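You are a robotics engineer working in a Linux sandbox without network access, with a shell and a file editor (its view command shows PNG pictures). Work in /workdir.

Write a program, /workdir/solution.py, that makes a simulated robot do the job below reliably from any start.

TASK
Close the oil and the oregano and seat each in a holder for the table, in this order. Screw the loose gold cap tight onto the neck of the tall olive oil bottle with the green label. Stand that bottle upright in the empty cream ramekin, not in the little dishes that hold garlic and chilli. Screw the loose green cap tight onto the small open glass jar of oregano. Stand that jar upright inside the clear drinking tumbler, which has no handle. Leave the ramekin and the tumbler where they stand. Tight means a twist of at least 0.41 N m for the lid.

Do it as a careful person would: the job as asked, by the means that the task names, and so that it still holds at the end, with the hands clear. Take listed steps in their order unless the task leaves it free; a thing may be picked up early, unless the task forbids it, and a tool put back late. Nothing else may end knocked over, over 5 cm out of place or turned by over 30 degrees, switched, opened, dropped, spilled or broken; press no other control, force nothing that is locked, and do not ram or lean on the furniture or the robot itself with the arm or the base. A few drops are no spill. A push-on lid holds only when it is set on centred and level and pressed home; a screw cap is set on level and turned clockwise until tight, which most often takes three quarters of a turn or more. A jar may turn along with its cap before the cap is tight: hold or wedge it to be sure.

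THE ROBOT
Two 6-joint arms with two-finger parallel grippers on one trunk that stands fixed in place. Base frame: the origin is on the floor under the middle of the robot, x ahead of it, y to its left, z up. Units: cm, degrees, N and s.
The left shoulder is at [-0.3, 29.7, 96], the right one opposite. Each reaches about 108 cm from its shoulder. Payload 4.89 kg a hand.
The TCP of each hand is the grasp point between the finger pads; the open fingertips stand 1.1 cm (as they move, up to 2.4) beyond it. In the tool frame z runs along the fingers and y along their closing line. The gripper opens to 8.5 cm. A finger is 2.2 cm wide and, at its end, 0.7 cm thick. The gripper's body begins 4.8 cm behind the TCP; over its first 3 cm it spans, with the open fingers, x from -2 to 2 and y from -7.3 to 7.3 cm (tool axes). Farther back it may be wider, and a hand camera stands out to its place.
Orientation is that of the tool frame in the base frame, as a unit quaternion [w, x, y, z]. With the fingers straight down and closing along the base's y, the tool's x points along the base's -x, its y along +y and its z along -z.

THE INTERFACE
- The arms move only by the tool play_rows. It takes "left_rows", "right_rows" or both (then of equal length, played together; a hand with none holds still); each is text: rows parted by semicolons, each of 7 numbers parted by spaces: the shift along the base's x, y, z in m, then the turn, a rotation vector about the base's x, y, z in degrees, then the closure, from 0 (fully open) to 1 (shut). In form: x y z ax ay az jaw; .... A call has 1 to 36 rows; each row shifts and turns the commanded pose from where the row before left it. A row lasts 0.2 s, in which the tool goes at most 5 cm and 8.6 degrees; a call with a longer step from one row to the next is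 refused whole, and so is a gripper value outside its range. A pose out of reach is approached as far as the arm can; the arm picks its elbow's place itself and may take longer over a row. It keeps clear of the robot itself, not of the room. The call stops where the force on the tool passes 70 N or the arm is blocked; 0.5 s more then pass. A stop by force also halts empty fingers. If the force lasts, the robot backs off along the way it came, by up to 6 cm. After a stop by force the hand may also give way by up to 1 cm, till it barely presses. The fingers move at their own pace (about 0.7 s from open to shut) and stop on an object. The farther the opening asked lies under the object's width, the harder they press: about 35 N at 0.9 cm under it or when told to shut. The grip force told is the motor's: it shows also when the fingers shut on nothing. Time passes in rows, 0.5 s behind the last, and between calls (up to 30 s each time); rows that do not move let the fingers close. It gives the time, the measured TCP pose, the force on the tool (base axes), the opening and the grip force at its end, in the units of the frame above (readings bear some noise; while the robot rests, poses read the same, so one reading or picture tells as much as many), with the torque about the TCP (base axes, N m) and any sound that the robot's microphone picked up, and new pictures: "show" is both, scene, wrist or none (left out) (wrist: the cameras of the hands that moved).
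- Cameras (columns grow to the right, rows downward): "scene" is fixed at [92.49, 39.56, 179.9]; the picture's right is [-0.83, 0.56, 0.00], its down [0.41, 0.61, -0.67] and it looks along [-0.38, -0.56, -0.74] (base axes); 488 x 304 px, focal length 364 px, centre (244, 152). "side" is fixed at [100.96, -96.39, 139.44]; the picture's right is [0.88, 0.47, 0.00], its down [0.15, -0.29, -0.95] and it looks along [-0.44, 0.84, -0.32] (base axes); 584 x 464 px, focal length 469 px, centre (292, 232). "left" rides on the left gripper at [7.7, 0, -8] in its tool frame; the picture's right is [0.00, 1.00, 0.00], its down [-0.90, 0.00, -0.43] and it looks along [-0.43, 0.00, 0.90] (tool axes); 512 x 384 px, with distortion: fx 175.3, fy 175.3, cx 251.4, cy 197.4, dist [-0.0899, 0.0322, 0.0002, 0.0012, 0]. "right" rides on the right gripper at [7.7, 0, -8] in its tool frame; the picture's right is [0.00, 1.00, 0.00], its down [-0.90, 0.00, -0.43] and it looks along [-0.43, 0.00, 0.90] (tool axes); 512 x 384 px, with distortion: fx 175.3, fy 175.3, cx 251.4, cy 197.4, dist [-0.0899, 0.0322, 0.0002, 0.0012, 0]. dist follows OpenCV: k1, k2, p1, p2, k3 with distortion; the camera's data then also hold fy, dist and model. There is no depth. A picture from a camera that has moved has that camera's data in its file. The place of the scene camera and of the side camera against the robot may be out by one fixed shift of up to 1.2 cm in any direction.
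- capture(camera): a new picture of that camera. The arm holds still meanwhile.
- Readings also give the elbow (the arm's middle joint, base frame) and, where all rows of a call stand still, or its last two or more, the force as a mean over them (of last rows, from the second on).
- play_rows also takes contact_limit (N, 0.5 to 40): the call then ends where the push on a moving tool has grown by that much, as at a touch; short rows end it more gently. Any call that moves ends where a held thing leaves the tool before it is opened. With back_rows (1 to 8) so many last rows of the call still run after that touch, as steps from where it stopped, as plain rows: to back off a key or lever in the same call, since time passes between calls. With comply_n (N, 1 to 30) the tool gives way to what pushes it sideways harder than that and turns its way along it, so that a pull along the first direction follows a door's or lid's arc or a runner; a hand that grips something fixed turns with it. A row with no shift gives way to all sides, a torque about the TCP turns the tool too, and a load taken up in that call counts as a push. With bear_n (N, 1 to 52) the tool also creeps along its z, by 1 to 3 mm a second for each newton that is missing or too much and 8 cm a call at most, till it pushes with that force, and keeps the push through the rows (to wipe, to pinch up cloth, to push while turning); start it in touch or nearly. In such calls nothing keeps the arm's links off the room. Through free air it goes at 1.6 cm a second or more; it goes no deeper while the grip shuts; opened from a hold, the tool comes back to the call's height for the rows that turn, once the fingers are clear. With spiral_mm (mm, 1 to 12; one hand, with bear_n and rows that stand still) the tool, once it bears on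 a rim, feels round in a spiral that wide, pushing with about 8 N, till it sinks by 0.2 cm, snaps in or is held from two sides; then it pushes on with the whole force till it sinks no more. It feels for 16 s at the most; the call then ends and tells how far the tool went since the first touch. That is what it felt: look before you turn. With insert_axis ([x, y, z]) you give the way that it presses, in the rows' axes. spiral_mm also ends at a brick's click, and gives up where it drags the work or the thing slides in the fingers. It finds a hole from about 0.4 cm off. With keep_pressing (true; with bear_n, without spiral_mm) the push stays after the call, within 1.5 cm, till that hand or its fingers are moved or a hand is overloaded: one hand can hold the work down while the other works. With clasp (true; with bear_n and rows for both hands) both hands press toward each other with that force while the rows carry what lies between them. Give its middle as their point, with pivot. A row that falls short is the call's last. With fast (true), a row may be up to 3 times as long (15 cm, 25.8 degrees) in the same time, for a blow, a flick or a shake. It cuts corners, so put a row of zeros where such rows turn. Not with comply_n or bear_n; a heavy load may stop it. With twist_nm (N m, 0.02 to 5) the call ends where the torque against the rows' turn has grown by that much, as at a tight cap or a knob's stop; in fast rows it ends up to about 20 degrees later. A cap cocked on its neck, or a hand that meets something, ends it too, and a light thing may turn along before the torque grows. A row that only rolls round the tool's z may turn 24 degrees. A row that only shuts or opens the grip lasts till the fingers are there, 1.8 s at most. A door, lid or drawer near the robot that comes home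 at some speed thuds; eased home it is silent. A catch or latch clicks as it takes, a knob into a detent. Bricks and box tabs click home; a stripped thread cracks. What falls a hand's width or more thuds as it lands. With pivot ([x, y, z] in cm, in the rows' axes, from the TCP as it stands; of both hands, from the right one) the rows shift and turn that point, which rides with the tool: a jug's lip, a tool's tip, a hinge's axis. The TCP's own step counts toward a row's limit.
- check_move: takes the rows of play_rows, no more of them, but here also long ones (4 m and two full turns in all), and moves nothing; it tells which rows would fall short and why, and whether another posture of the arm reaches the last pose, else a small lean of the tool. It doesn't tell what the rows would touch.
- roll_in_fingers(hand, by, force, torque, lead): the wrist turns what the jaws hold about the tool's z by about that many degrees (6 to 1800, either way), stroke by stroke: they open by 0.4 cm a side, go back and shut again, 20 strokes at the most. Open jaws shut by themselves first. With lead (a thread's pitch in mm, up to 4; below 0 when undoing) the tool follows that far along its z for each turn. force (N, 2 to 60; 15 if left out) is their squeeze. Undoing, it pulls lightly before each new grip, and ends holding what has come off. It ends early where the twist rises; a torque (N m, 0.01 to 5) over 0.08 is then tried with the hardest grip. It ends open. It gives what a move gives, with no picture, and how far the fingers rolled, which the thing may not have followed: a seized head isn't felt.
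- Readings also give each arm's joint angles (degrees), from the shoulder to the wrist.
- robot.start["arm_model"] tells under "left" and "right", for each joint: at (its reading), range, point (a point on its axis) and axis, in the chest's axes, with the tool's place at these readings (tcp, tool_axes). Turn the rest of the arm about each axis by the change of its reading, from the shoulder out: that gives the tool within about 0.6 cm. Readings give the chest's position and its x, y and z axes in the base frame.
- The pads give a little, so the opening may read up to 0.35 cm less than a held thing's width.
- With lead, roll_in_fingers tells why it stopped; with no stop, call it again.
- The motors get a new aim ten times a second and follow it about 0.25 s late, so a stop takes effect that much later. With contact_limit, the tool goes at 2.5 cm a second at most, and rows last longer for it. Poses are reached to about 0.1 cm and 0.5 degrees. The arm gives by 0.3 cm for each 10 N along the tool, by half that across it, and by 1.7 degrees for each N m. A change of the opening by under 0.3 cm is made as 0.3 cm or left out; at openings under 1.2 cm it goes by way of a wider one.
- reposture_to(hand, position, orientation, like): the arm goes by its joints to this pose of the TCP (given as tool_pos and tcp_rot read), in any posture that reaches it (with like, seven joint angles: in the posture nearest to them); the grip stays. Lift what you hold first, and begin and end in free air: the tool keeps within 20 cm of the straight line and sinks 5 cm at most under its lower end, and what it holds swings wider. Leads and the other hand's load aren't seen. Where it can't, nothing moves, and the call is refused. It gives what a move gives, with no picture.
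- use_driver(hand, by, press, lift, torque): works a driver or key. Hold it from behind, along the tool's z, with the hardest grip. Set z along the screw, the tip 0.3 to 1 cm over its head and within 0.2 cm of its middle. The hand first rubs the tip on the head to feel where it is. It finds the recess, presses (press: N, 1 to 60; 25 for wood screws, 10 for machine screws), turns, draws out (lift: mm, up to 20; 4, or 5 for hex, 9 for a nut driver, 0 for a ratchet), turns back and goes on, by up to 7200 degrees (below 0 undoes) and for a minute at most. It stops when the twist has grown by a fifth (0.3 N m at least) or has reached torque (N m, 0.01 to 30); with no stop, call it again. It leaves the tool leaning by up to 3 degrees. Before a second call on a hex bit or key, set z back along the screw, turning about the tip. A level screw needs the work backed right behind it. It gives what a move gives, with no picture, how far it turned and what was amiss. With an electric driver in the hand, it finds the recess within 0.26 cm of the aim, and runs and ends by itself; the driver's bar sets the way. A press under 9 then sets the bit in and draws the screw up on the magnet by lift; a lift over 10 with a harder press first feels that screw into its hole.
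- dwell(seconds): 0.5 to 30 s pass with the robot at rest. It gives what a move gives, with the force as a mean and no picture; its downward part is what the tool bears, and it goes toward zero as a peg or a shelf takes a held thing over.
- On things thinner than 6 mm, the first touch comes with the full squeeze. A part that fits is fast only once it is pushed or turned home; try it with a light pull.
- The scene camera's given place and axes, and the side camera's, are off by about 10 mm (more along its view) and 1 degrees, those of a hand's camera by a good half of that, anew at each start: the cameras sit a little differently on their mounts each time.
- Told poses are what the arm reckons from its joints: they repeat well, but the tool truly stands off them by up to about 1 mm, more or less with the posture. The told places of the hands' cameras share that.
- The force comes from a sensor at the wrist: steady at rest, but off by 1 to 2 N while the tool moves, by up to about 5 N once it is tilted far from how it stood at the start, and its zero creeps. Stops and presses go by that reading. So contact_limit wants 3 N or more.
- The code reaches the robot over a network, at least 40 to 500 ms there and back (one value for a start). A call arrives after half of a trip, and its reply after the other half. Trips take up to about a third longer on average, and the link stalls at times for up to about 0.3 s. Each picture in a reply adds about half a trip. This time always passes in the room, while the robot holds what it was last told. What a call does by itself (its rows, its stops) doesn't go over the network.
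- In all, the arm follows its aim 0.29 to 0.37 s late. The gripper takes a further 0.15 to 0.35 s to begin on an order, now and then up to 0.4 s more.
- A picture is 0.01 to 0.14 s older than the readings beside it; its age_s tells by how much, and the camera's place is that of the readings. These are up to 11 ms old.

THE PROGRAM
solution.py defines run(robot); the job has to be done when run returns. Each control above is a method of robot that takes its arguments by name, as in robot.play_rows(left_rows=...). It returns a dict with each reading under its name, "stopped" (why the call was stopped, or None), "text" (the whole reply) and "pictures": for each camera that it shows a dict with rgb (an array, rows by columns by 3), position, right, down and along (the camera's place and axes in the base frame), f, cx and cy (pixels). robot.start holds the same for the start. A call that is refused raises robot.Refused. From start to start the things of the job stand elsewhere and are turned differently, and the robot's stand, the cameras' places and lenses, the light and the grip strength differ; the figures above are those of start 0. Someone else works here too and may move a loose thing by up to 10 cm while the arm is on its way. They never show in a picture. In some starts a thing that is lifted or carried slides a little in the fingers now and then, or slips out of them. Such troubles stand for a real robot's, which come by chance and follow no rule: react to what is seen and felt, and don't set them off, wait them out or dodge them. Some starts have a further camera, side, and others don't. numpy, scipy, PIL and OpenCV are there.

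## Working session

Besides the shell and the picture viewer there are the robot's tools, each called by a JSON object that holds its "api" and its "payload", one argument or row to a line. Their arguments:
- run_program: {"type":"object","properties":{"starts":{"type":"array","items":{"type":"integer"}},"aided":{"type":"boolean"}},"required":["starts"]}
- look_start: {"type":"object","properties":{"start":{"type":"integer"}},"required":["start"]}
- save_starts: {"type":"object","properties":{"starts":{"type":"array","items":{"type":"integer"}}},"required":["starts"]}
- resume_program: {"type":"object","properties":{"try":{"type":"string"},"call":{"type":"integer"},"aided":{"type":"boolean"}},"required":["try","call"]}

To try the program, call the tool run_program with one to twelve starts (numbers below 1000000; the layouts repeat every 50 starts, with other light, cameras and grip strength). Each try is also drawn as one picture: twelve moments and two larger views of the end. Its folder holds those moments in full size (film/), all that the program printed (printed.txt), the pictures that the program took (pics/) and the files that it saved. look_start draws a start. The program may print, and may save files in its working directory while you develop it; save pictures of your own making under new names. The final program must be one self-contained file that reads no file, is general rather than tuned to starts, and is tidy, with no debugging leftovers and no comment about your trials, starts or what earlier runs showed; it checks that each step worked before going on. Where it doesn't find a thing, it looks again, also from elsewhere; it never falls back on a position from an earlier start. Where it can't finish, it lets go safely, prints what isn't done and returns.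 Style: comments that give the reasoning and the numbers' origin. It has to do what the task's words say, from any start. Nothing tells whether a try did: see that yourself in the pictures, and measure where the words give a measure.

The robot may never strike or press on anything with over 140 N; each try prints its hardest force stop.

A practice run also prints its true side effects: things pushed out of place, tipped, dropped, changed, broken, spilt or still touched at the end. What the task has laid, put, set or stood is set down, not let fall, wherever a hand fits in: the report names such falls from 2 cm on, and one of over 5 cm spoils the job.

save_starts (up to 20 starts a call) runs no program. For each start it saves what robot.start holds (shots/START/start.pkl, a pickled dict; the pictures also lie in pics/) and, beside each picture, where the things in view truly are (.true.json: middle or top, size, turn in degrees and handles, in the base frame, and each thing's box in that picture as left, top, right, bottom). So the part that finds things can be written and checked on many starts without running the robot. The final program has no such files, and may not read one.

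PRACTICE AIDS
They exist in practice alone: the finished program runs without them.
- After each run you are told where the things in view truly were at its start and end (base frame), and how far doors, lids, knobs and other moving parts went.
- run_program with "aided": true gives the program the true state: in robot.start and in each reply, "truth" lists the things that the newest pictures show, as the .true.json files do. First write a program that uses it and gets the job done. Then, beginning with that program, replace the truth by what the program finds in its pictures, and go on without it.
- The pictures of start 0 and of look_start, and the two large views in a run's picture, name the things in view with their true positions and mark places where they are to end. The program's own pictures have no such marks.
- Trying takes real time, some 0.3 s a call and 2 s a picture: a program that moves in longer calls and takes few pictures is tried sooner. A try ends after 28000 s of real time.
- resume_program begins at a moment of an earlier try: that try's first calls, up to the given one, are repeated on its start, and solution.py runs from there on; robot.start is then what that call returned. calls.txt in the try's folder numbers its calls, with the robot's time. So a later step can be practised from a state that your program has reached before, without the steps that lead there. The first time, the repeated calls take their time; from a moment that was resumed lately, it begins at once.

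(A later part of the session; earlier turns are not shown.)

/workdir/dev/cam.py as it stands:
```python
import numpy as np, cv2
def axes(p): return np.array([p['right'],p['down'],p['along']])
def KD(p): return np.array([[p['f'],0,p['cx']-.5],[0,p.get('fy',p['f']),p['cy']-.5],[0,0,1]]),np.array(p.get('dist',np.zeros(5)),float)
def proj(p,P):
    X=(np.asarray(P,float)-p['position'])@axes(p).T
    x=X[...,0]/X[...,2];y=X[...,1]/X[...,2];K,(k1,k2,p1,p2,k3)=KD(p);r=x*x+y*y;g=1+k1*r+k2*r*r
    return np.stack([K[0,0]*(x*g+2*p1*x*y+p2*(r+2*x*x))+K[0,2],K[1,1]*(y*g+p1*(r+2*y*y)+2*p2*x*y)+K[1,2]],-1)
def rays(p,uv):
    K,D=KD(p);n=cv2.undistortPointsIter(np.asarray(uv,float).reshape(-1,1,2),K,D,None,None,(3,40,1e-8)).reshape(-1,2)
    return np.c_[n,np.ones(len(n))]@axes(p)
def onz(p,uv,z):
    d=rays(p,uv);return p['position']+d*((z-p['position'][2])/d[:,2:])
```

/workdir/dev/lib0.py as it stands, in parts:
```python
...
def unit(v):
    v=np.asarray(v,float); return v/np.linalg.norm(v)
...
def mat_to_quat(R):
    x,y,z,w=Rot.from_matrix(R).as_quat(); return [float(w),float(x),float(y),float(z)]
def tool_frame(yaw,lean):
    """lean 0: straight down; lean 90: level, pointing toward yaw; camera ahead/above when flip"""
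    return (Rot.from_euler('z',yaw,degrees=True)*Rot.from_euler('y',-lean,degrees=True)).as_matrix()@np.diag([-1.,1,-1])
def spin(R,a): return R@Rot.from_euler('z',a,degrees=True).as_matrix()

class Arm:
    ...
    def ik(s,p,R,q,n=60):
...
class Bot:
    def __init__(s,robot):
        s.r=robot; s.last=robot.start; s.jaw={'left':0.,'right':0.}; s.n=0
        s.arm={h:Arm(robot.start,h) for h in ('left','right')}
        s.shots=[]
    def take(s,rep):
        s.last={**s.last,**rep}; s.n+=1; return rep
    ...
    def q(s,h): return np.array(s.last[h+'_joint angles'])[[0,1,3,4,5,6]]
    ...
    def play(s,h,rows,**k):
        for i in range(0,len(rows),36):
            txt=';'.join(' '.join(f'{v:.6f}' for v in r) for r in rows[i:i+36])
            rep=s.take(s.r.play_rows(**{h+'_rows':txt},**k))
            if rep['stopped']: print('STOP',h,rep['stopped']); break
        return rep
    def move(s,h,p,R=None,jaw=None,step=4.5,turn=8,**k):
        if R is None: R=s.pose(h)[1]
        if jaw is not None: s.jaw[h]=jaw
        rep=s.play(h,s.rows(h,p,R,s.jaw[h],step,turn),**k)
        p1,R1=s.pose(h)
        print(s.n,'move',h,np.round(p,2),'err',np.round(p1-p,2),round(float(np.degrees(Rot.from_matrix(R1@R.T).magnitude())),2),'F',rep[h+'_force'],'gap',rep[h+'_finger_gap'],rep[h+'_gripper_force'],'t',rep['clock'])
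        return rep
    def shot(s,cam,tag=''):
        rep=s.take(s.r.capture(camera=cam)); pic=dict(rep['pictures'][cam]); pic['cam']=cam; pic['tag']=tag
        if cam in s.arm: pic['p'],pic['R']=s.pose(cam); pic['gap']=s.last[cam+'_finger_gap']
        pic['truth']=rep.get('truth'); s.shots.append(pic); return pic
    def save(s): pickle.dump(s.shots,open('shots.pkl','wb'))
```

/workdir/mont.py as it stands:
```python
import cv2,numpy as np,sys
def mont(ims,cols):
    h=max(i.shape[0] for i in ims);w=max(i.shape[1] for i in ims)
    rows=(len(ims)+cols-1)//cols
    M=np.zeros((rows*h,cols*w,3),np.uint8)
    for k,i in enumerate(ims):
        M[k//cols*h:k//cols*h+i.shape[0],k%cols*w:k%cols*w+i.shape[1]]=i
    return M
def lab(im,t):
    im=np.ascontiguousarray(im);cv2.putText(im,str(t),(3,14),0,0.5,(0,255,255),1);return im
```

```bash
cd /workdir; python3 -c "
from mont import *
import pickle
S=pickle.load(open('runs/004_start0/shots.pkl','rb'))
T={}
for s in S:
    for t in s['truth'] or []: T[t['name']+str(t['centre'])]=t
for t in T.values(): print(t)
cv2.imwrite('v/a.png',mont([lab(S[i]['rgb'][...,::-1],i) for i in range(2,14)],3))
cv2.imwrite('v/b.png',mont([lab(S[i]['rgb'][...,::-1],i) for i in [0,15,16,17,18,19,20,1,22]],3))
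"
```

```text
{'name': 'olive oil bottle', 'centre': [77.4, 6.1, 105.8], 'size': [6.2, 6.2, 28.8], 'yaw': 1.0, 'tilt': 0, 'foot_top_z': [91.4, 120.2]}
{'name': 'ramekin', 'centre': [64.8, 12.5, 93.7], 'size': [9.0, 8.8, 4.6], 'yaw': -22.0, 'tilt': 0, 'foot_top_z': [91.4, 96.0]}
{'name': 'spice jar', 'centre': [72.4, -11.0, 96.4], 'size': [4.3, 4.3, 10.0], 'yaw': 18.0, 'tilt': 0, 'foot_top_z': [91.4, 101.4]}
{'name': 'tumbler', 'centre': [78.5, -51.4, 96.0], 'size': [8.0, 7.8, 9.2], 'yaw': 171.0, 'tilt': 0, 'foot_top_z': [91.4, 100.6]}
{'name': 'lid', 'centre': [63.0, 0.0, 92.4], 'size': [3.3, 3.3, 2.0], 'yaw': -90.0, 'tilt': 0, 'foot_top_z': [91.4, 93.4]}
{'name': 'lid', 'centre': [65.0, -15.0, 92.3], 'size': [3.9, 3.9, 1.8], 'yaw': -90.0, 'tilt': 0, 'foot_top_z': [91.4, 93.2]}
{'name': 'chilli dish', 'centre': [88.5, -33.0, 93.7], 'size': [8.3, 8.1, 4.7], 'yaw': -90.0, 'tilt': 0, 'foot_top_z': [91.4, 96.1]}
{'name': 'top drawer', 'centre': [85.2, -27.9, 78.5], 'handles': [[56.2, -27.9, 80.4]], 'moves': 'slides', 'axis': [-1.0, 0.0, 0.0], 'now': 0.0, 'shut_open': [0.0, 57.5]}
{'name': 'fettuccine nest', 'centre': [100.3, -22.5, 93.7], 'size': [7.8, 7.8, 3.7], 'yaw': 10.0, 'tilt': 0, 'foot_top_z': [91.9, 95.6]}
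{'name': 'chopping board', 'centre': [94.7, 1.0, 92.0], 'size': [36.0, 20.0, 1.2], 'yaw': -87.0, 'tilt': 0, 'foot_top_z': [91.4, 92.6]}
{'name': 'garlic bulb', 'centre': [99.5, 0.0, 95.2], 'size': [5.6, 5.6, 5.1], 'yaw': -90.0, 'tilt': 0, 'foot_top_z': [92.6, 97.7]}
{'name': 'garlic dish', 'centre': [89.5, -45.0, 93.7], 'size': [8.3, 8.1, 4.7], 'yaw': -90.0, 'tilt': 0, 'foot_top_z': [91.4, 96.1]}
{'name': 'lemon', 'centre': [96.0, 11.0, 95.4], 'size': [8.4, 5.8, 5.7], 'yaw': -60.0, 'tilt': 0, 'foot_top_z': [92.6, 98.3]}
{'name': 'blue plate', 'centre': [105.0, -22.5, 92.2], 'size': [20.0, 19.5, 1.5], 'yaw': -90.0, 'tilt': 0, 'foot_top_z': [91.4, 92.9]}
{'name': 'salt shaker', 'centre': [102.0, -37.5, 95.8], 'size': [4.2, 4.2, 8.8], 'yaw': -90.0, 'tilt': 0, 'foot_top_z': [91.4, 100.2]}
{'name': 'fettuccine nest', 'centre': [107.3, -18.5, 93.7], 'size': [7.8, 7.8, 3.7], 'yaw': -40.0, 'tilt': 0, 'foot_top_z': [91.9, 95.6]}
{'name': 'second drawer', 'centre': [85.2, -27.9, 63.9], 'handles': [[56.2, -27.9, 65.9]], 'moves': 'slides', 'axis': [-1.0, 0.0, 0.0], 'now': 0.0, 'shut_open': [0.0, 57.5]}
{'name': 'fettuccine nest', 'centre': [107.3, -26.6, 93.7], 'size': [7.8, 7.8, 3.7], 'yaw': -90.0, 'tilt': 0, 'foot_top_z': [91.9, 95.6]}
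{'name': 'trivet', 'centre': [93.5, 35.0, 92.3], 'size': [18.0, 18.0, 1.8], 'yaw': -90.0, 'tilt': 0, 'foot_top_z': [91.4, 93.2]}
{'name': 'garlic bulb', 'centre': [97.5, -52.5, 94.0], 'size': [5.6, 5.6, 5.1], 'yaw': -10.0, 'tilt': 0, 'foot_top_z': [91.4, 96.5]}
{'name': 'burner grate', 'centre': [72.2, -75.0, 92.2], 'size': [22.3, 23.0, 2.4], 'yaw': -90.0, 'tilt': 0, 'foot_top_z': [91.0, 93.4]}
{'name': 'pepper mill', 'centre': [107.0, -50.0, 100.4], 'size': [5.6, 5.6, 18.0], 'yaw': -90.0, 'tilt': 0, 'foot_top_z': [91.4, 109.4]}
{'name': 'cast iron griddle', 'centre': [94.9, -69.8, 102.7], 'size': [31.4, 20.0, 1.7], 'yaw': 120.0, 'tilt': 0, 'foot_top_z': [101.9, 103.6], 'handles': [[89.9, -61.2, 103.1]]}
{'name': 'frying pan', 'centre': [67.9, -84.2, 97.8], 'size': [46.8, 26.5, 8.8], 'yaw': -118.0, 'tilt': 0, 'foot_top_z': [93.4, 102.2], 'handles': [[60.8, -97.3, 100.8]]}
{'name': 'burner grate', 'centre': [94.5, -75.0, 92.2], 'size': [22.3, 23.0, 2.4], 'yaw': 90.0, 'tilt': 0, 'foot_top_z': [91.0, 93.4]}
{'name': 'saucepan', 'centre': [93.4, -82.6, 99.3], 'size': [38.1, 20.8, 11.7], 'yaw': -116.0, 'tilt': 0, 'foot_top_z': [93.4, 105.1], 'handles': [[88.6, -94.2, 103.9]]}
{'name': 'back left burner knob', 'centre': [55.2, -66.5, 83.8], 'handles': [[54.3, -66.5, 83.8]], 'moves': 'turns', 'axis': [-1.0, 0.0, 0.0], 'pivot': [56.3, -66.5, 83.8], 'now': 0.0, 'shut_open': [0.0, 165.0]}
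```

View /workdir/v/a.png

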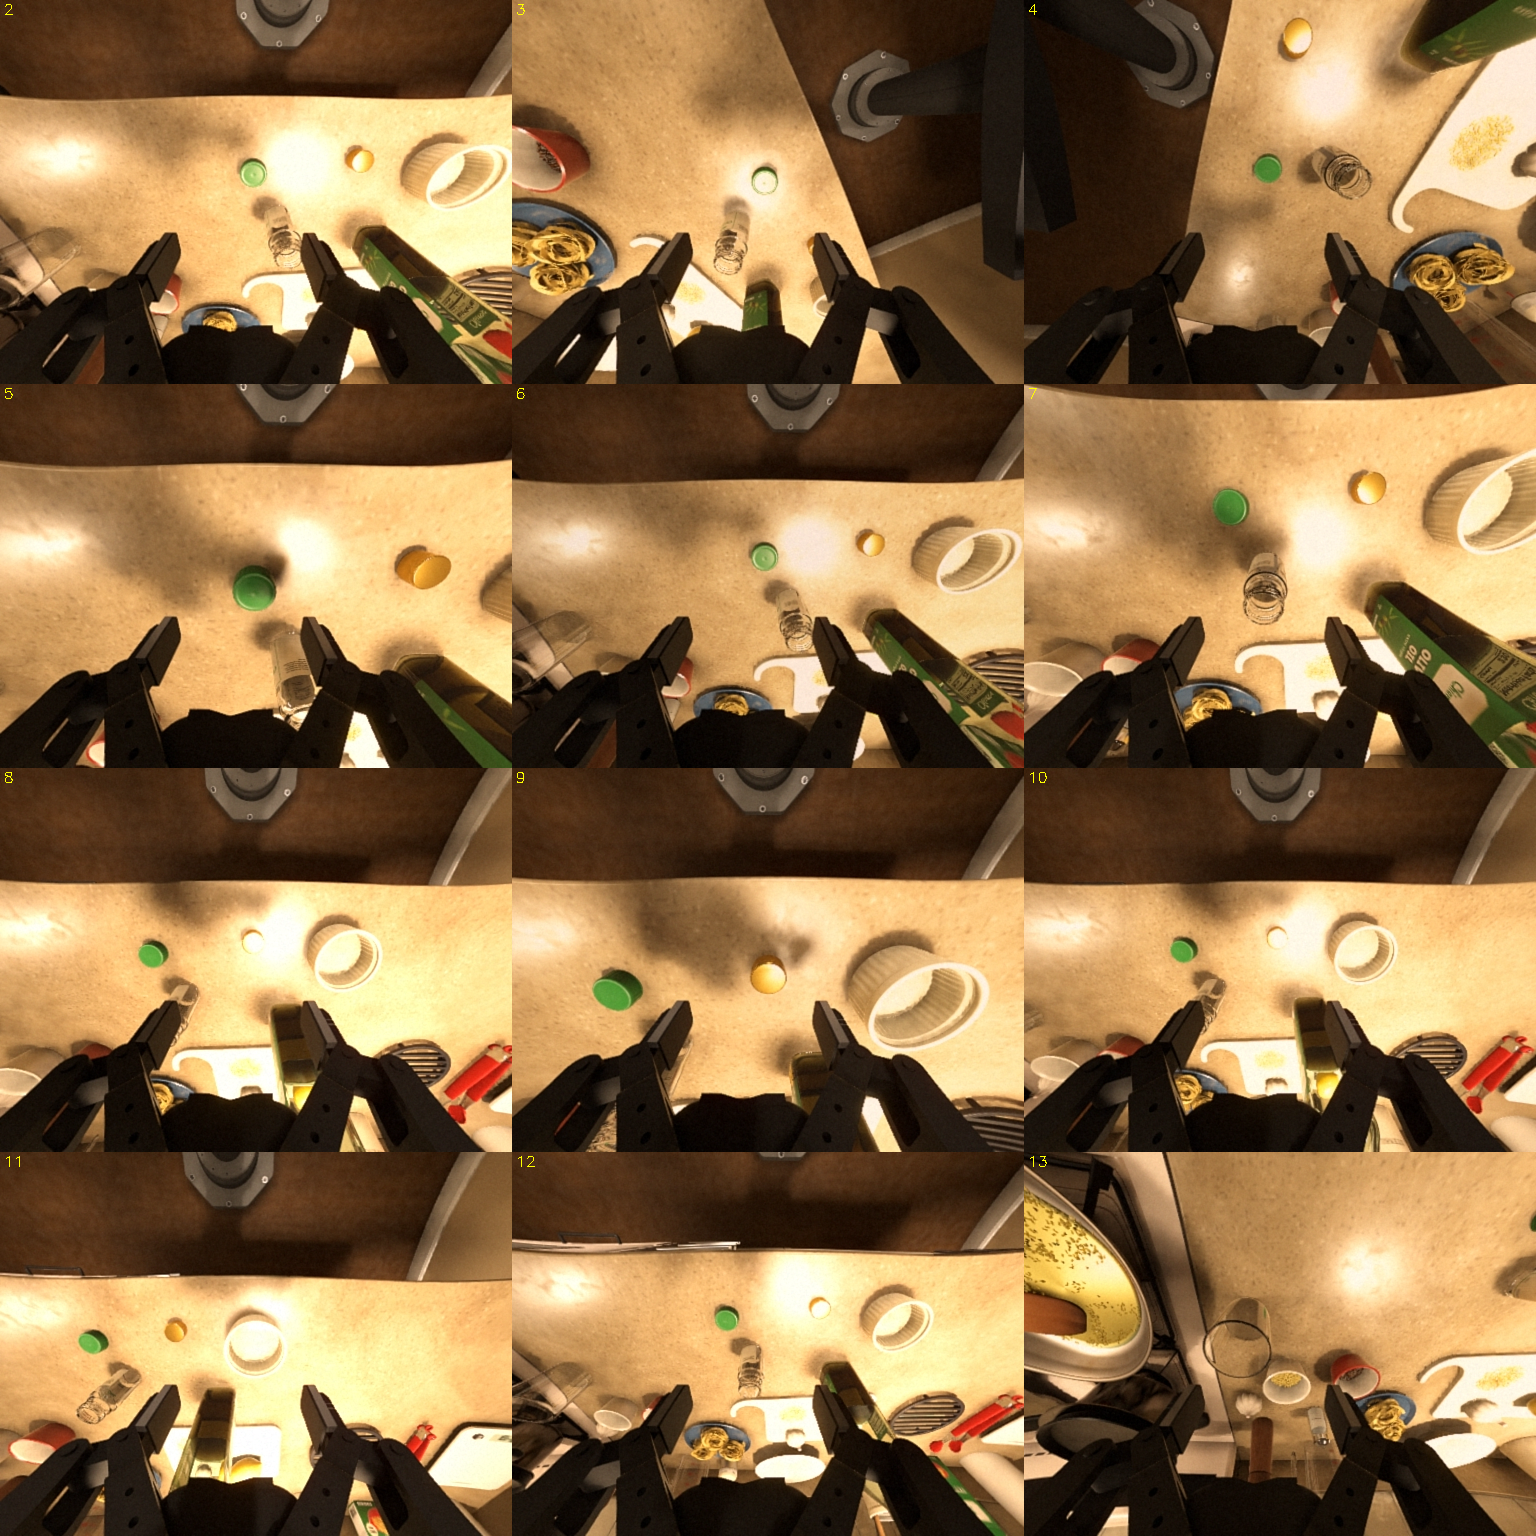

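View /workdir/v/b.png

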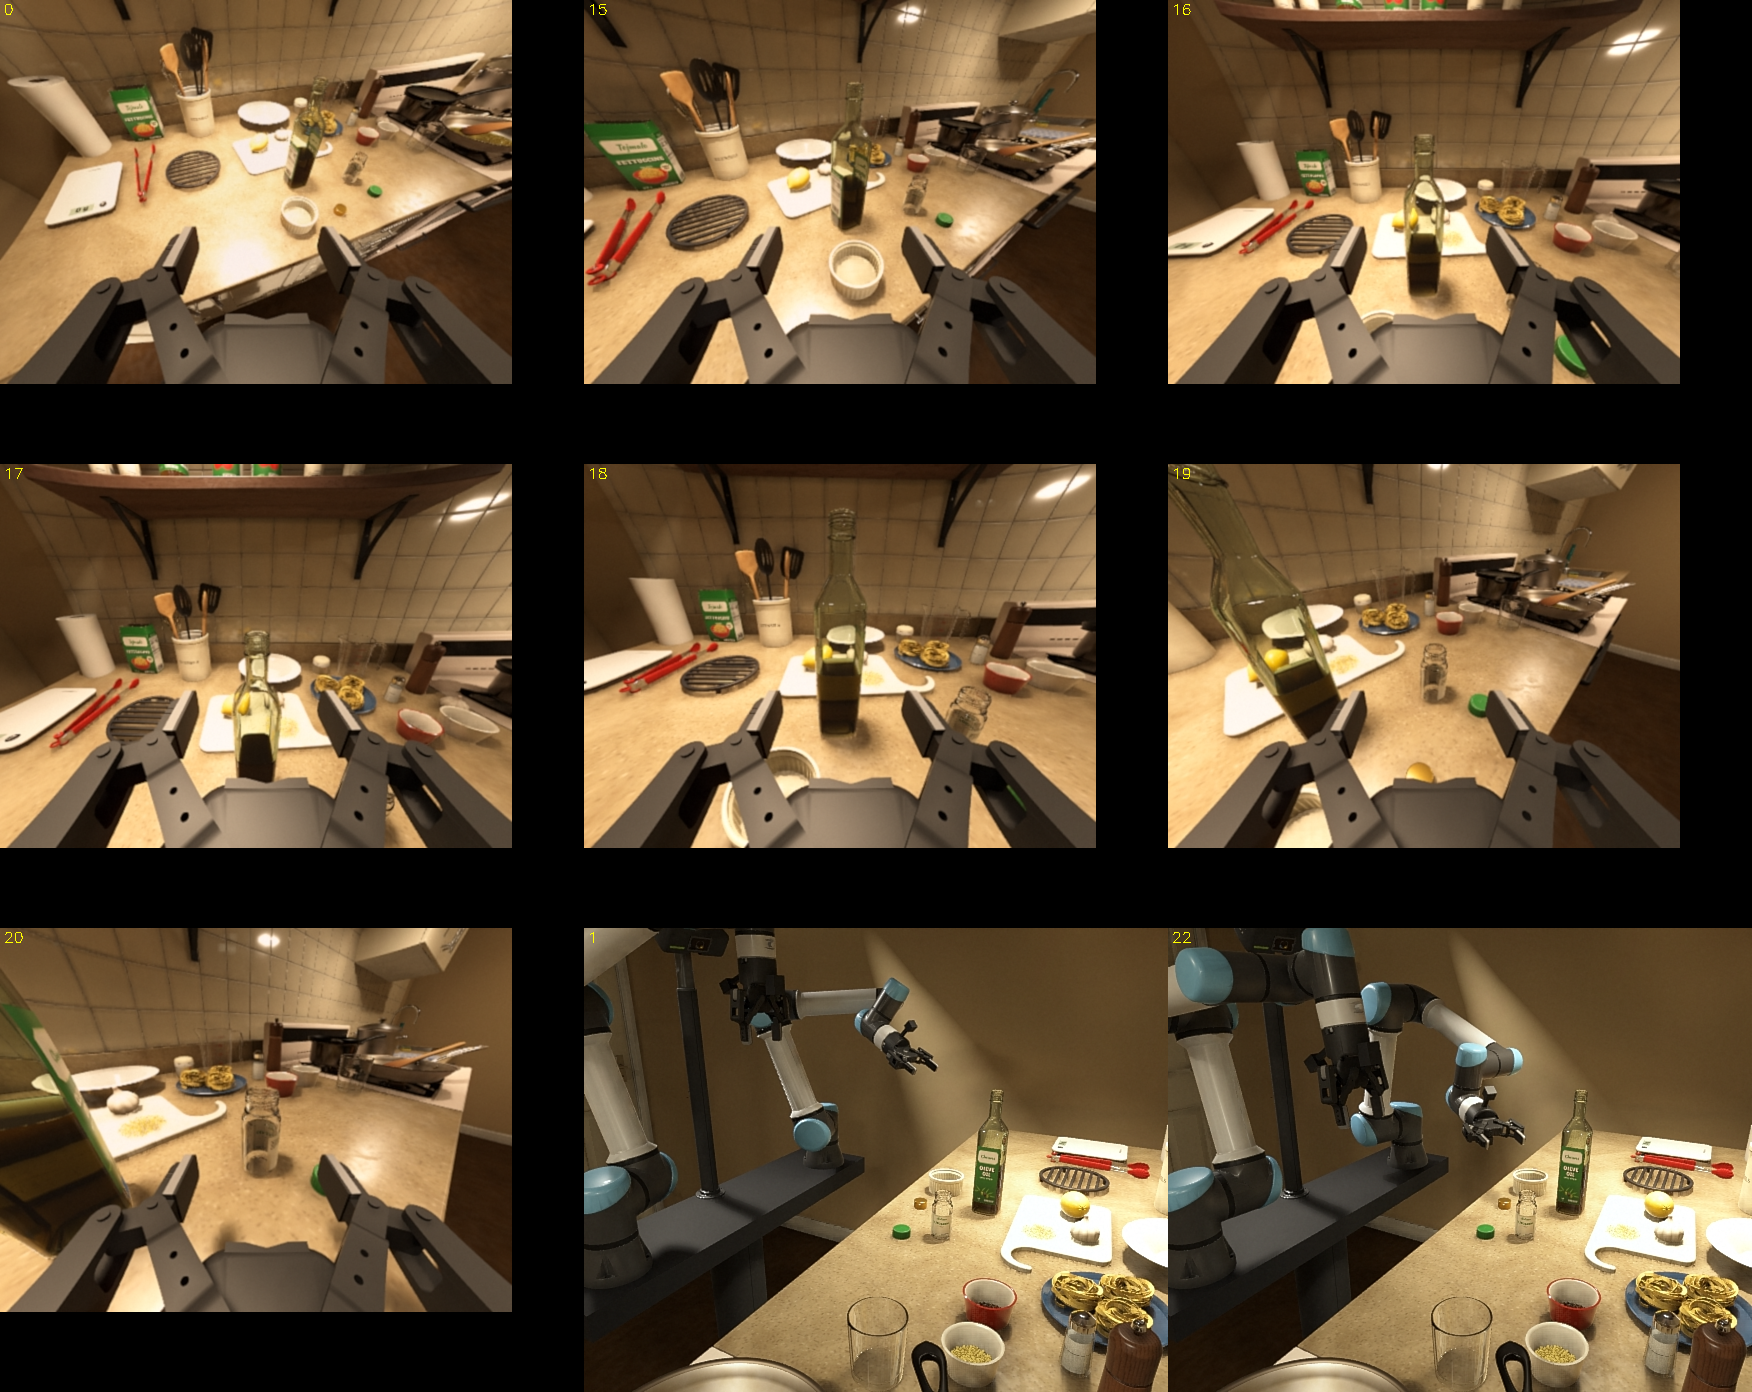

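```bash
cd /workdir; cat > dev/ba.py <<'E'
import sys;sys.path.insert(0,'/workdir/dev')
from lib0 import *
from cam import *
from scipy.optimize import least_squares
HM=np.ones((384,512),np.uint8)
cv2.fillPoly(HM,[np.array([[0,330],[90,265],[135,255],[160,218],[205,218],[205,300],[295,300],[295,218],[345,218],[375,255],[420,265],[512,330],[512,384],[0,384]])],0)
def feats(p):
    g=cv2.cvtColor(p['rgb'],cv2.COLOR_RGB2GRAY)
    k,d=cv2.SIFT_create(1200,contrastThreshold=0.015,enable_precise_upscale=True).detectAndCompute(g,HM)
    uv=np.array([q.pt for q in k]); r=rays(p,uv)@axes(p).T
    d=np.sqrt(d/d.sum(1,keepdims=True))
    return r/np.linalg.norm(r,axis=1,keepdims=True),d
def fix(p,x):
    A=axes(p); q=dict(p); q['position']=p['position']+x[:3]@A
    q['right'],q['down'],q['along']=Rot.from_rotvec(x[3:6],degrees=True).as_matrix().T@A
    return q
def matches(P):
    F=[feats(p) for p in P]; M=[]
    for i in range(len(P)):
        for j in range(i):
            if np.linalg.norm(P[i]['position']-P[j]['position'])<3: continue
            D=2-2*F[i][1]@F[j][1].T
            o=np.argsort(D,1)[:,:2]; a=np.arange(len(D))
            ok=(D[a,o[:,0]]<0.6*D[a,o[:,1]])&(D.argmin(0)[o[:,0]]==a)
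            for u in a[ok]: M.append([i,j,*F[i][0][u],*F[j][0][o[u,0]]])
    return np.array(M)
def resid(x,P,M):
    Q=[fix(p,x) for p in P]; A=np.array([axes(q) for q in Q]); C=np.array([q['position'] for q in Q])
    i=M[:,0].astype(int);j=M[:,1].astype(int)
    a=np.einsum('nk,nkl->nl',M[:,2:5],A[i]);b=np.einsum('nk,nkl->nl',M[:,5:8],A[j]);t=C[j]-C[i]
    e=np.einsum('nk,nk->n',np.cross(a,b),t)
    return 175*e/np.sqrt((np.cross(a,t)**2).sum(1)+(np.cross(b,t)**2).sum(1))
def calib(P,verbose=True):
    M=matches(P); x=np.zeros(6)
    for gate,s in ((12,2.),(3,.6),(1.2,.3)):
        m=M[np.abs(resid(x,P,M))<gate]
        r=least_squares(lambda x:np.r_[resid(x,P,m),x/.5*.3],x,loss='cauchy',f_scale=s); x=r.x
    sd=np.sqrt(np.diag(np.linalg.inv(r.jac.T@r.jac)))*.3
    if verbose: print(len(M),len(m),'rms',np.sqrt(np.mean(r.fun**2)).round(2),x.round(2),sd.round(2))
    return x
if __name__=='__main__':
    for run in ('003_start0','004_start0'):
        S=pickle.load(open(f'runs/{run}/shots.pkl','rb'))
        for h in ('left','right'):
            t=time.time();x=calib([s for s in S if s['cam']==h]);print(run,h,time.time()-t)
    S+=pickle.load(open(f'runs/003_start0/shots.pkl','rb'))
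    X={h:calib([s for s in S if s['cam']==h]) for h in ('left','right')}
    pickle.dump([fix(s,X[s['cam']]) if s['cam'] in X else s for s in S],open('v/cal0.pkl','wb'))
E
python3 dev/ba.py
cat > dev/elev.py <<'E'
import sys;sys.path.insert(0,'/workdir/dev');sys.path.insert(0,'/workdir')
from lib0 import *
from cam import *
from mont import *
def elev(p,xy,w,z0,z1,s):
    d=unit(np.array(xy)-p['position'][:2]);r=np.array([d[1],-d[0]])
    u,z=np.meshgrid(np.arange(-w,w,1/s),np.arange(z1,z0,-1/s))
    P=np.dstack([xy[0]+u*r[0],xy[1]+u*r[1],z+91.4]);m=proj(p,P).astype(np.float32)
    im=cv2.remap(p['rgb'][...,::-1],m[...,0],m[...,1],cv2.INTER_CUBIC).copy()
    for k in range(math.ceil(z0),int(z1)+1):
        y=int((z1-k)*s);cv2.line(im,(0,y),(6,y),(255,255,0));cv2.putText(im,str(k),(7,y+4),0,.35,(255,255,0))
    for k in range(-int(w),int(w)+1):
        x=int((w+k)*s);cv2.line(im,(x,0),(x,8),(255,255,0));cv2.line(im,(x,im.shape[0]-8),(x,im.shape[0]),(255,255,0))
    return im
def plan(p,xy,z,w,s):
    x,y=np.meshgrid(np.arange(w,-w,-1/s),np.arange(w,-w,-1/s),indexing='ij')
    m=proj(p,np.dstack([xy[0]+x,xy[1]+y,np.full_like(x,z)])).astype(np.float32)
    return cv2.remap(p['rgb'][...,::-1],m[...,0],m[...,1],cv2.INTER_CUBIC).copy()
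E
python3 - <<'E'
import sys;sys.path.insert(0,'/workdir/dev')
from elev import *
S=pickle.load(open('v/cal0.pkl','rb'))
a=np.hstack([elev(S[i],[77.4,6.1],5,-2,31,25) for i in (18,16,22)])
b=np.vstack([np.hstack([elev(S[i],[72.4,-11],4,-2,11.5,30) for i in (20,19,22)]),np.hstack([plan(S[i],c,z,w,120/w) for i,c,z,w in ((7,[72.4,-11],101.4,4),(4,[72.4,-11],101.4,4),(15,[64.8,12.5],96,6))])])
cv2.imwrite('v/a.png',mont([a,b],2))
E
```

```text
335 242 rms 0.36 [ 0.02  0.27 -0.59  0.04  0.33 -0.46] [0.5  0.43 0.45 0.44 0.1  0.06]
003_start0 left 0.36818671226501465
321 230 rms 0.42 [ 0.03 -0.07 -0.31  0.67  0.46  0.1 ] [0.5  0.45 0.58 0.57 0.11 0.09]
003_start0 right 0.33068370819091797
1687 1273 rms 0.42 [-0.84  0.79 -0.28  0.06  0.26 -0.31] [0.09 0.19 0.1  0.06 0.05 0.06]
004_start0 left 0.8409938812255859
1668 932 rms 0.36 [ 0.7  -0.08 -0.41  0.59  0.3  -0.  ] [0.02 0.03 0.07 0.04 0.03 0.03]
004_start0 right 1.2503554821014404
3011 2133 rms 0.42 [-0.76  0.15 -0.53 -0.07  0.4  -0.31] [0.03 0.03 0.03 0.03 0.02 0.03]
2844 1529 rms 0.4 [ 0.69 -0.05 -0.46  0.6   0.31  0.  ] [0.02 0.02 0.04 0.04 0.02 0.02]
```

View /workdir/v/a.png

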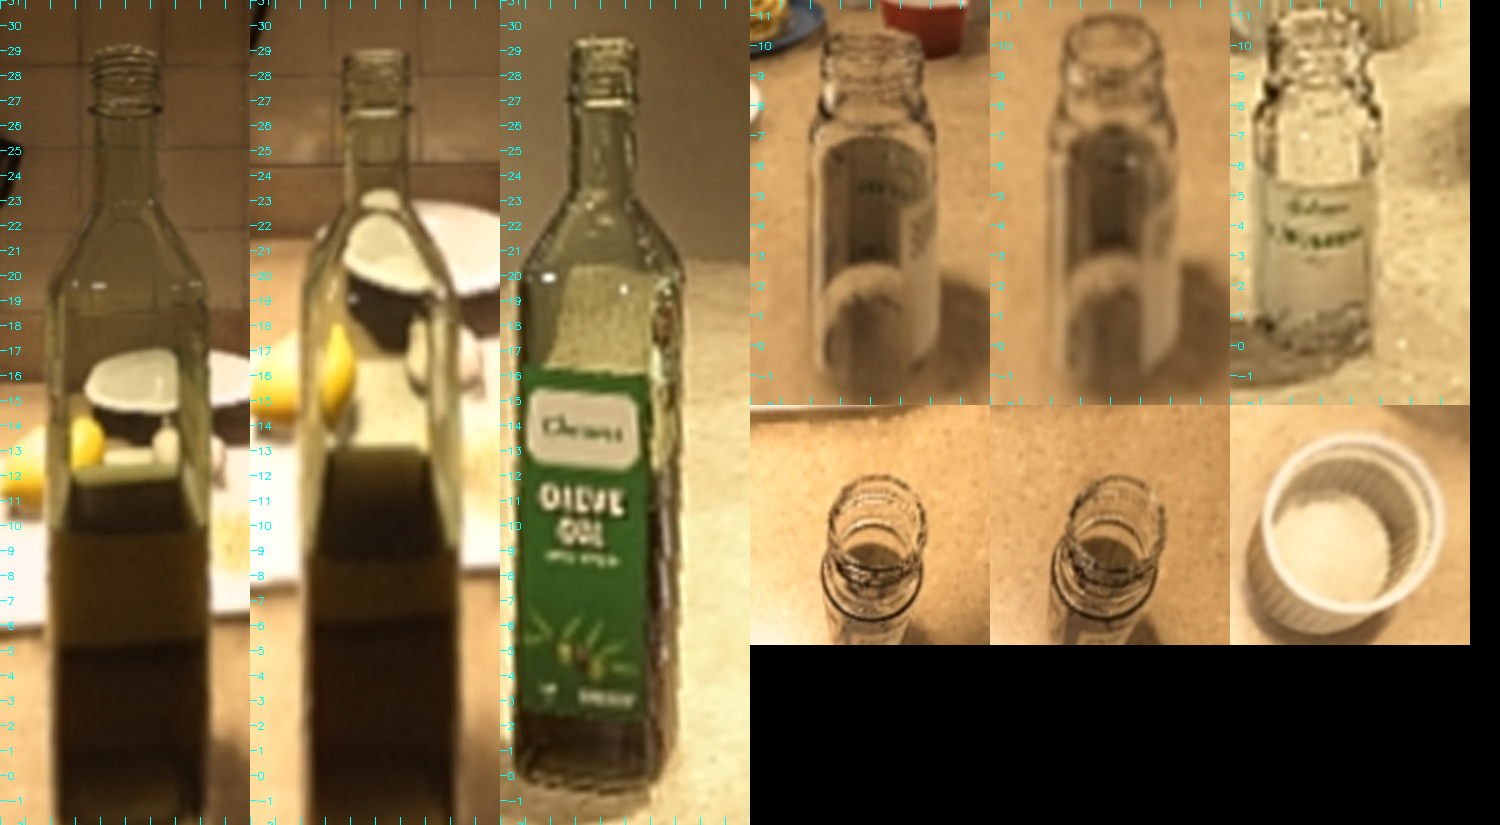

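```bash
cd /workdir; cat >> dev/lib0.py <<'E'
def brief(b,h,rep,tag):
    t=rep['text'].split('\n')
    extra=[l for l in t if not l.startswith(('left_','right_','chest','clock','left joints','right joints'))]
    print(b.n,tag,h,rep[h+'_tool_pos'],'F',rep[h+'_force'],'T',rep[h+'_wrist_torque'],'gap',rep[h+'_finger_gap'],rep[h+'_gripper_force'],'q6',rep[h+'_joint angles'][-1],'t',rep['clock'],rep['stopped'],extra,[k for k in rep if not k.startswith(('left','right','chest')) and k not in('text','stopped','clock','pictures','truth')])
def grip(b,h,jaw,n=2,**k):
    b.jaw[h]=jaw; rep=b.play(h,[np.r_[np.zeros(6),jaw]]*n,**k); brief(b,h,rep,'grip'); return rep
def side(yaw,lean=90): return spin(tool_frame(yaw,lean),180)
def flip(b):
    h='left'
    b.move(h,[40,35,128],tool_frame(0,0))
    R=side(-20,65); p=np.array([50,30,120.])
    q=b.arm[h].ik(p,R,[20,10,100,20,-90,0],200)
    b.take(b.r.reposture_to(hand=h,position=list(p),orientation=mat_to_quat(R),like=[float(v) for v in [q[0],q[1],0,*q[2:]]]))
E
cat > dev/e3.py <<'E'
def run(robot):
    b=Bot(robot); L,R='left','right'
    flip(b)
    D=tool_frame(0,0)
    b.move(R,[62,-28,100],D)
    for jaw in (0,0.55,0.62,1):
        grip(b,R,jaw); b.move(R,[62,-28,94.6],D)
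        rep=b.move(R,[62,-28,91],D,step=.2,contact_limit=4); brief(b,R,rep,'touch')
        b.move(R,[62,-28,96],D)
    grip(b,R,0.3)
    b.move(R,[63,0,103],D); b.move(R,[63,0,94.0],D)
    grip(b,R,1); b.shot(R,'cap')
    b.move(R,[63,0,104],D); b.shot(R,'cap')
    b.move(R,[50,-30,125],D)
    b.move(L,[64,6.1,107],side(1)); b.move(L,[77.9,6.1,107],side(1),step=2)
    grip(b,L,1); b.shot(L)
    b.move(L,[77.9,6.1,110],step=1); brief(b,L,b.take(robot.dwell(seconds=.5)),'dwell')
    c,s=math.cos(math.radians(-20)),math.sin(math.radians(-20))
    b.move(L,[64+.5*c,0+.5*s,110],side(-20),step=2,turn=4)
    rep=b.move(L,[64+.5*c,.5*s,106.5],side(-20),step=.3,contact_limit=6); brief(b,L,rep,'down')
    b.move(R,[63,-8,126],D); b.shot(R)
    b.move(R,[64,0,124.5],D); p=b.shot(R); print([t for t in p['truth'] if t['name'] in('lid','olive oil bottle')])
    b.save()
E
cat dev/lib0.py dev/e3.py > solution.py
```

```text
(no output)
```

{"api": "run_program", "payload": {
  "starts": [0],
  "aided": true
}}

```text
start 0: the program ran to its end; ended at 80 s after 39 calls; force stops 0; side effects: oil bottle is still touched; oil bottle/cap is still touched; picture: runs/005_start0/film.png
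truly, at the start (base frame, cm): olive oil bottle middle [77.4, 6.1, 105.8], turned 1.0 degrees; ramekin middle [64.8, 12.5, 93.7], turned -22.0 degrees; spice jar middle [72.4, -11.0, 96.4], turned 18.0 degrees; tumbler middle [78.5, -51.4, 96.0], turned 171.0 degrees
truly, at the end (base frame, cm): olive oil bottle middle [64.1, 0.2, 105.8], turned -20.0 degrees; ramekin middle [64.8, 12.5, 93.7], turned -22.0 degrees; spice jar middle [72.4, -11.0, 96.4], turned 18.0 degrees; tumbler middle [78.5, -51.4, 96.0], turned 171.0 degrees; lid middle [64.0, 0.1, 123.7], turned -102.0 degrees; lid middle [65.0, -15.0, 92.3], turned -90.0 degrees; chopping board middle [94.7, 1.0, 92.0], turned -87.0 degrees; lemon middle [96.0, 11.0, 95.4], turned -60.0 degrees; garlic bulb middle [99.5, 0.0, 95.2], turned -90.0 degrees; chilli dish middle [88.5, -33.0, 93.7], turned -90.0 degrees; fettuccine nest middle [100.3, -22.5, 93.7], turned 10.0 degrees
truly, parts that move: top drawer slides from 0 (shut) to 575 (open) mm: 0 at the start, 0 to 0 on the way, 0 at the end; back left burner knob turns from 0 (shut) to 165 (open) degrees: 0 at the start, 0 to 0 on the way, 0 at the end; second drawer slides from 0 (shut) to 575 (open) mm: 0 at the start, 0 to 0 on the way, 0 at the end
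 [] []
21 move right [ 63   0 103] err [-0.02  0.05  0.02] 0.28 F [0.1, 0.3, -1.0] gap 5.92 0.1 t 44.3
22 move right [63.  0. 94.] err [ 0.05 -0.07  0.  ] 0.54 F [-0.2, -0.1, -0.2] gap 5.92 0.0 t 46.2
23 grip right [63.04, -0.07, 94.0] F [-0.3, -0.1, -0.3] T [0.01, -0.04, 0.01] gap 3.24 34.7 q6 24.9 t 48.4 None [] []
25 move right [ 63   0 104] err [ 0.   -0.09 -0.03] 0.26 F [-0.3, 0.8, -1.2] gap 3.24 35.2 t 50.9
27 move right [ 50 -30 125] err [0.04 0.11 0.02] 0.41 F [-0.4, 0.4, -0.8] gap 3.2 34.8 t 54.7
28 move left [ 64.    6.1 107. ] err [-0.02  0.01 -0.01] 0.16 F [0.7, -1.6, -0.3] gap 8.52 0.1 t 57.3
29 move left [ 77.9   6.1 107. ] err [0.05 0.01 0.05] 0.16 F [0.0, -1.4, -1.9] gap 8.52 0.0 t 59.9
30 grip left [77.91, 6.08, 107.0] F [-0.3, -1.9, -1.2] T [0.0, -0.29, 0.24] gap 6.16 34.6 q6 -0.2 t 62.9 None [] []
32 move left [ 77.9   6.1 110. ] err [ 0.05  0.05 -0.01] 0.23 F [0.3, -1.1, -7.4] gap 6.16 34.1 t 65.7
33 dwell left [77.95, 6.15, 109.98] F [0.4, -1.2, -7.3] T [-0.02, -0.35, 0.22] gap 6.16 34.8 q6 -0.2 t 67.2 None [] []
34 move left [ 64.47  -0.17 110.  ] err [-0.06  0.04 -0.06] 0.09 F [0.0, -0.9, -7.7] gap 6.12 34.7 t 70.0
STOP left stopped in row 12 (left hand): the force on the tool changed by as much as was asked; the commanded pose now lies on the row's line, as far along as the tool got
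35 move left [ 64.47  -0.17 106.5 ] err [ 0.06 -0.03  0.51] 0.09 F [-0.7, -2.3, -4.6] gap 6.12 33.9 t 73.7
35 down left [64.53, -0.2, 107.01] F [-0.7, -2.3, -4.6] T [-0.09, -0.28, 0.3] gap 6.12 33.9 q6 0.1 t 73.7 stopped in row 12 (left hand): the force on the tool changed by as much as was asked; the commanded pose now lies on the row's line, as far along as the tool got ["stopped in row 12 (left hand): the force on the tool changed by as much as was asked; the commanded pose now lies on the row's line, as far along as the tool got"] ['stopped in row 12 (left hand)']
36 move right [ 63  -8 126] err [-0.01  0.01 -0.11] 0.28 F [-0.7, -0.2, -0.4] gap 3.2 34.6 t 76.2
38 move right [ 64.    0.  124.5] err [-0.07  0.02  0.07] 0.43 F [-0.5, -0.3, -0.7] gap 3.2 34.7 t 78.6
[{'name': 'olive oil bottle', 'centre': [64.1, 0.2, 105.8], 'size': [6.2, 6.2, 28.8], 'yaw': -20.0, 'tilt': 1, 'foot_top_z': [91.4, 120.3]}, {'name': 'lid', 'centre': [64.0, 0.1, 123.7], 'size': [3.3, 3.3, 2.0], 'yaw': -102.0, 'tilt': 1, 'foot_top_z': [122.7, 124.7]}, {'name': 'lid', 'centre': [65.0, -15.0, 92.3], 'size': [3.9, 3.9, 1.8], 'yaw': -90.0, 'tilt': 0, 'foot_top_z': [91.4, 93.2]}]
```

```bash
cd /workdir; grep -E "touch|grip " runs/005_start0/printed.txt | cut -c1-150; python3 -c "
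from mont import *
import pickle
S=pickle.load(open('runs/005_start0/shots.pkl','rb'))
cv2.imwrite('v/a.png',mont([lab(s['rgb'][...,::-1],i) for i,s in enumerate(S)],3))
print([t for t in S[1]['truth'] if t['name']=='lid'])
"
```

```text
4 grip right [62.02, -28.01, 99.94] F [-0.2, 0.1, -0.3] T [-0.03, -0.04, 0.01] gap 8.52 0.1 q6 0.7 t 11.0 None [] []
6 touch right [62.02, -27.98, 92.56] F [-0.5, 0.8, 0.7] T [-0.1, -0.08, 0.02] gap 8.52 0.1 q6 0.3 t 16.4 stopped in row 14 (right hand): the force on 
8 grip right [61.98, -27.99, 96.02] F [-1.1, 0.6, -0.6] T [-0.07, -0.16, -0.01] gap 3.87 0.0 q6 0.8 t 20.0 None [] []
10 touch right [62.02, -28.01, 93.77] F [-0.7, 0.4, 0.2] T [-0.05, -0.11, 0.01] gap 3.87 0.1 q6 0.7 t 23.8 stopped in row 7 (right hand): the force on
12 grip right [61.98, -27.99, 95.99] F [-0.4, 0.6, -1.5] T [-0.07, -0.06, -0.01] gap 3.28 0.1 q6 0.8 t 27.1 None [] []
14 touch right [62.02, -28.03, 93.81] F [-0.5, 0.2, 0.7] T [-0.03, -0.06, -0.01] gap 3.28 0.0 q6 0.3 t 30.7 stopped in row 6 (right hand): the force o
16 grip right [61.96, -27.97, 95.97] F [-0.3, -0.5, -0.9] T [0.08, -0.04, 0.0] gap 0.0 28.4 q6 0.8 t 34.2 None [] []
18 touch right [62.07, -28.03, 93.9] F [-1.1, 0.0, -0.2] T [0.0, -0.14, 0.01] gap 0.0 28.1 q6 0.3 t 37.9 stopped in row 6 (right hand): the force on t
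20 grip right [61.94, -28.03, 95.96] F [0.3, 0.8, -0.3] T [-0.12, 0.05, 0.0] gap 5.92 0.2 q6 0.7 t 41.7 None [] []
23 grip right [63.04, -0.07, 94.0] F [-0.3, -0.1, -0.3] T [0.01, -0.04, 0.01] gap 3.24 34.7 q6 24.9 t 48.4 None [] []
30 grip left [77.91, 6.08, 107.0] F [-0.3, -1.9, -1.2] T [0.0, -0.29, 0.24] gap 6.16 34.6 q6 -0.2 t 62.9 None [] []
[{'name': 'lid', 'centre': [63.0, 0.0, 102.4], 'size': [3.3, 3.3, 2.0], 'yaw': -91.0, 'tilt': 0, 'foot_top_z': [101.4, 103.4]}, {'name': 'lid', 'centre': [65.0, -15.0, 92.3], 'size': [3.9, 3.9, 1.8], 'yaw': -90.0, 'tilt': 0, 'foot_top_z': [91.4, 93.2]}]
```

View /workdir/v/a.png

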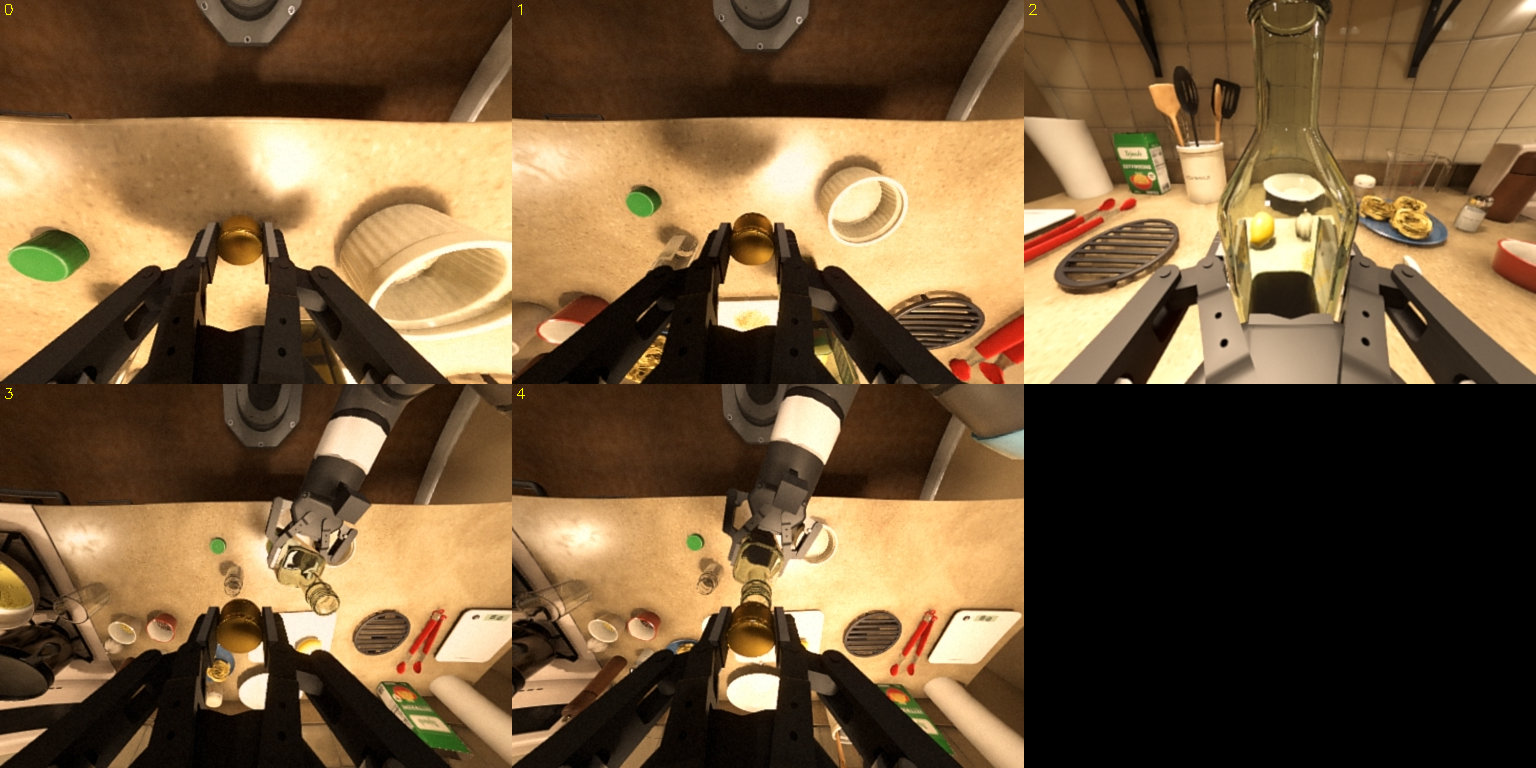

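```bash
cd /workdir; sed -i "s/s.arm={h:Arm(robot.start,h) for h in ('left','right')}/s.arm={h:Arm(robot.start,h) for h in ('left','right')} if 'arm_model' in robot.start else {'left':0,'right':0}/" dev/lib0.py; cat >> dev/lib0.py <<'E'
def tr(p,*names):
    for t in p['truth'] or []:
        if t['name'] in names: print('   ',t['name'],t['centre'],t['yaw'],t['tilt'],t['foot_top_z'])
E
cat > dev/e4.py <<'E'
def run(robot):
    print([k for k in robot.start if not k.startswith(('left','right'))])
    b=Bot(robot); L,R='left','right'; b.jaw={L:1,R:1}
    D=tool_frame(0,0)
    b.move(R,[64.1,0.2,122.6],D,step=.5)
    rep=b.play(R,[np.r_[np.zeros(6),1]]*3,bear_n=10,spiral_mm=4); brief(b,R,rep,'spiral'); brief(b,L,rep,'')
    tr(b.shot(R),'lid','olive oil bottle')
    for i in range(2):
        rep=b.take(robot.roll_in_fingers(hand=R,by=720,force=20,torque=0.55,lead=3)); brief(b,R,rep,'roll'); brief(b,L,rep,'')
        tr(b.shot(R),'lid','olive oil bottle')
    b.shot('side')
    b.save()
E
cat dev/lib0.py dev/e4.py > solution.py
```

```text
(no output)
```

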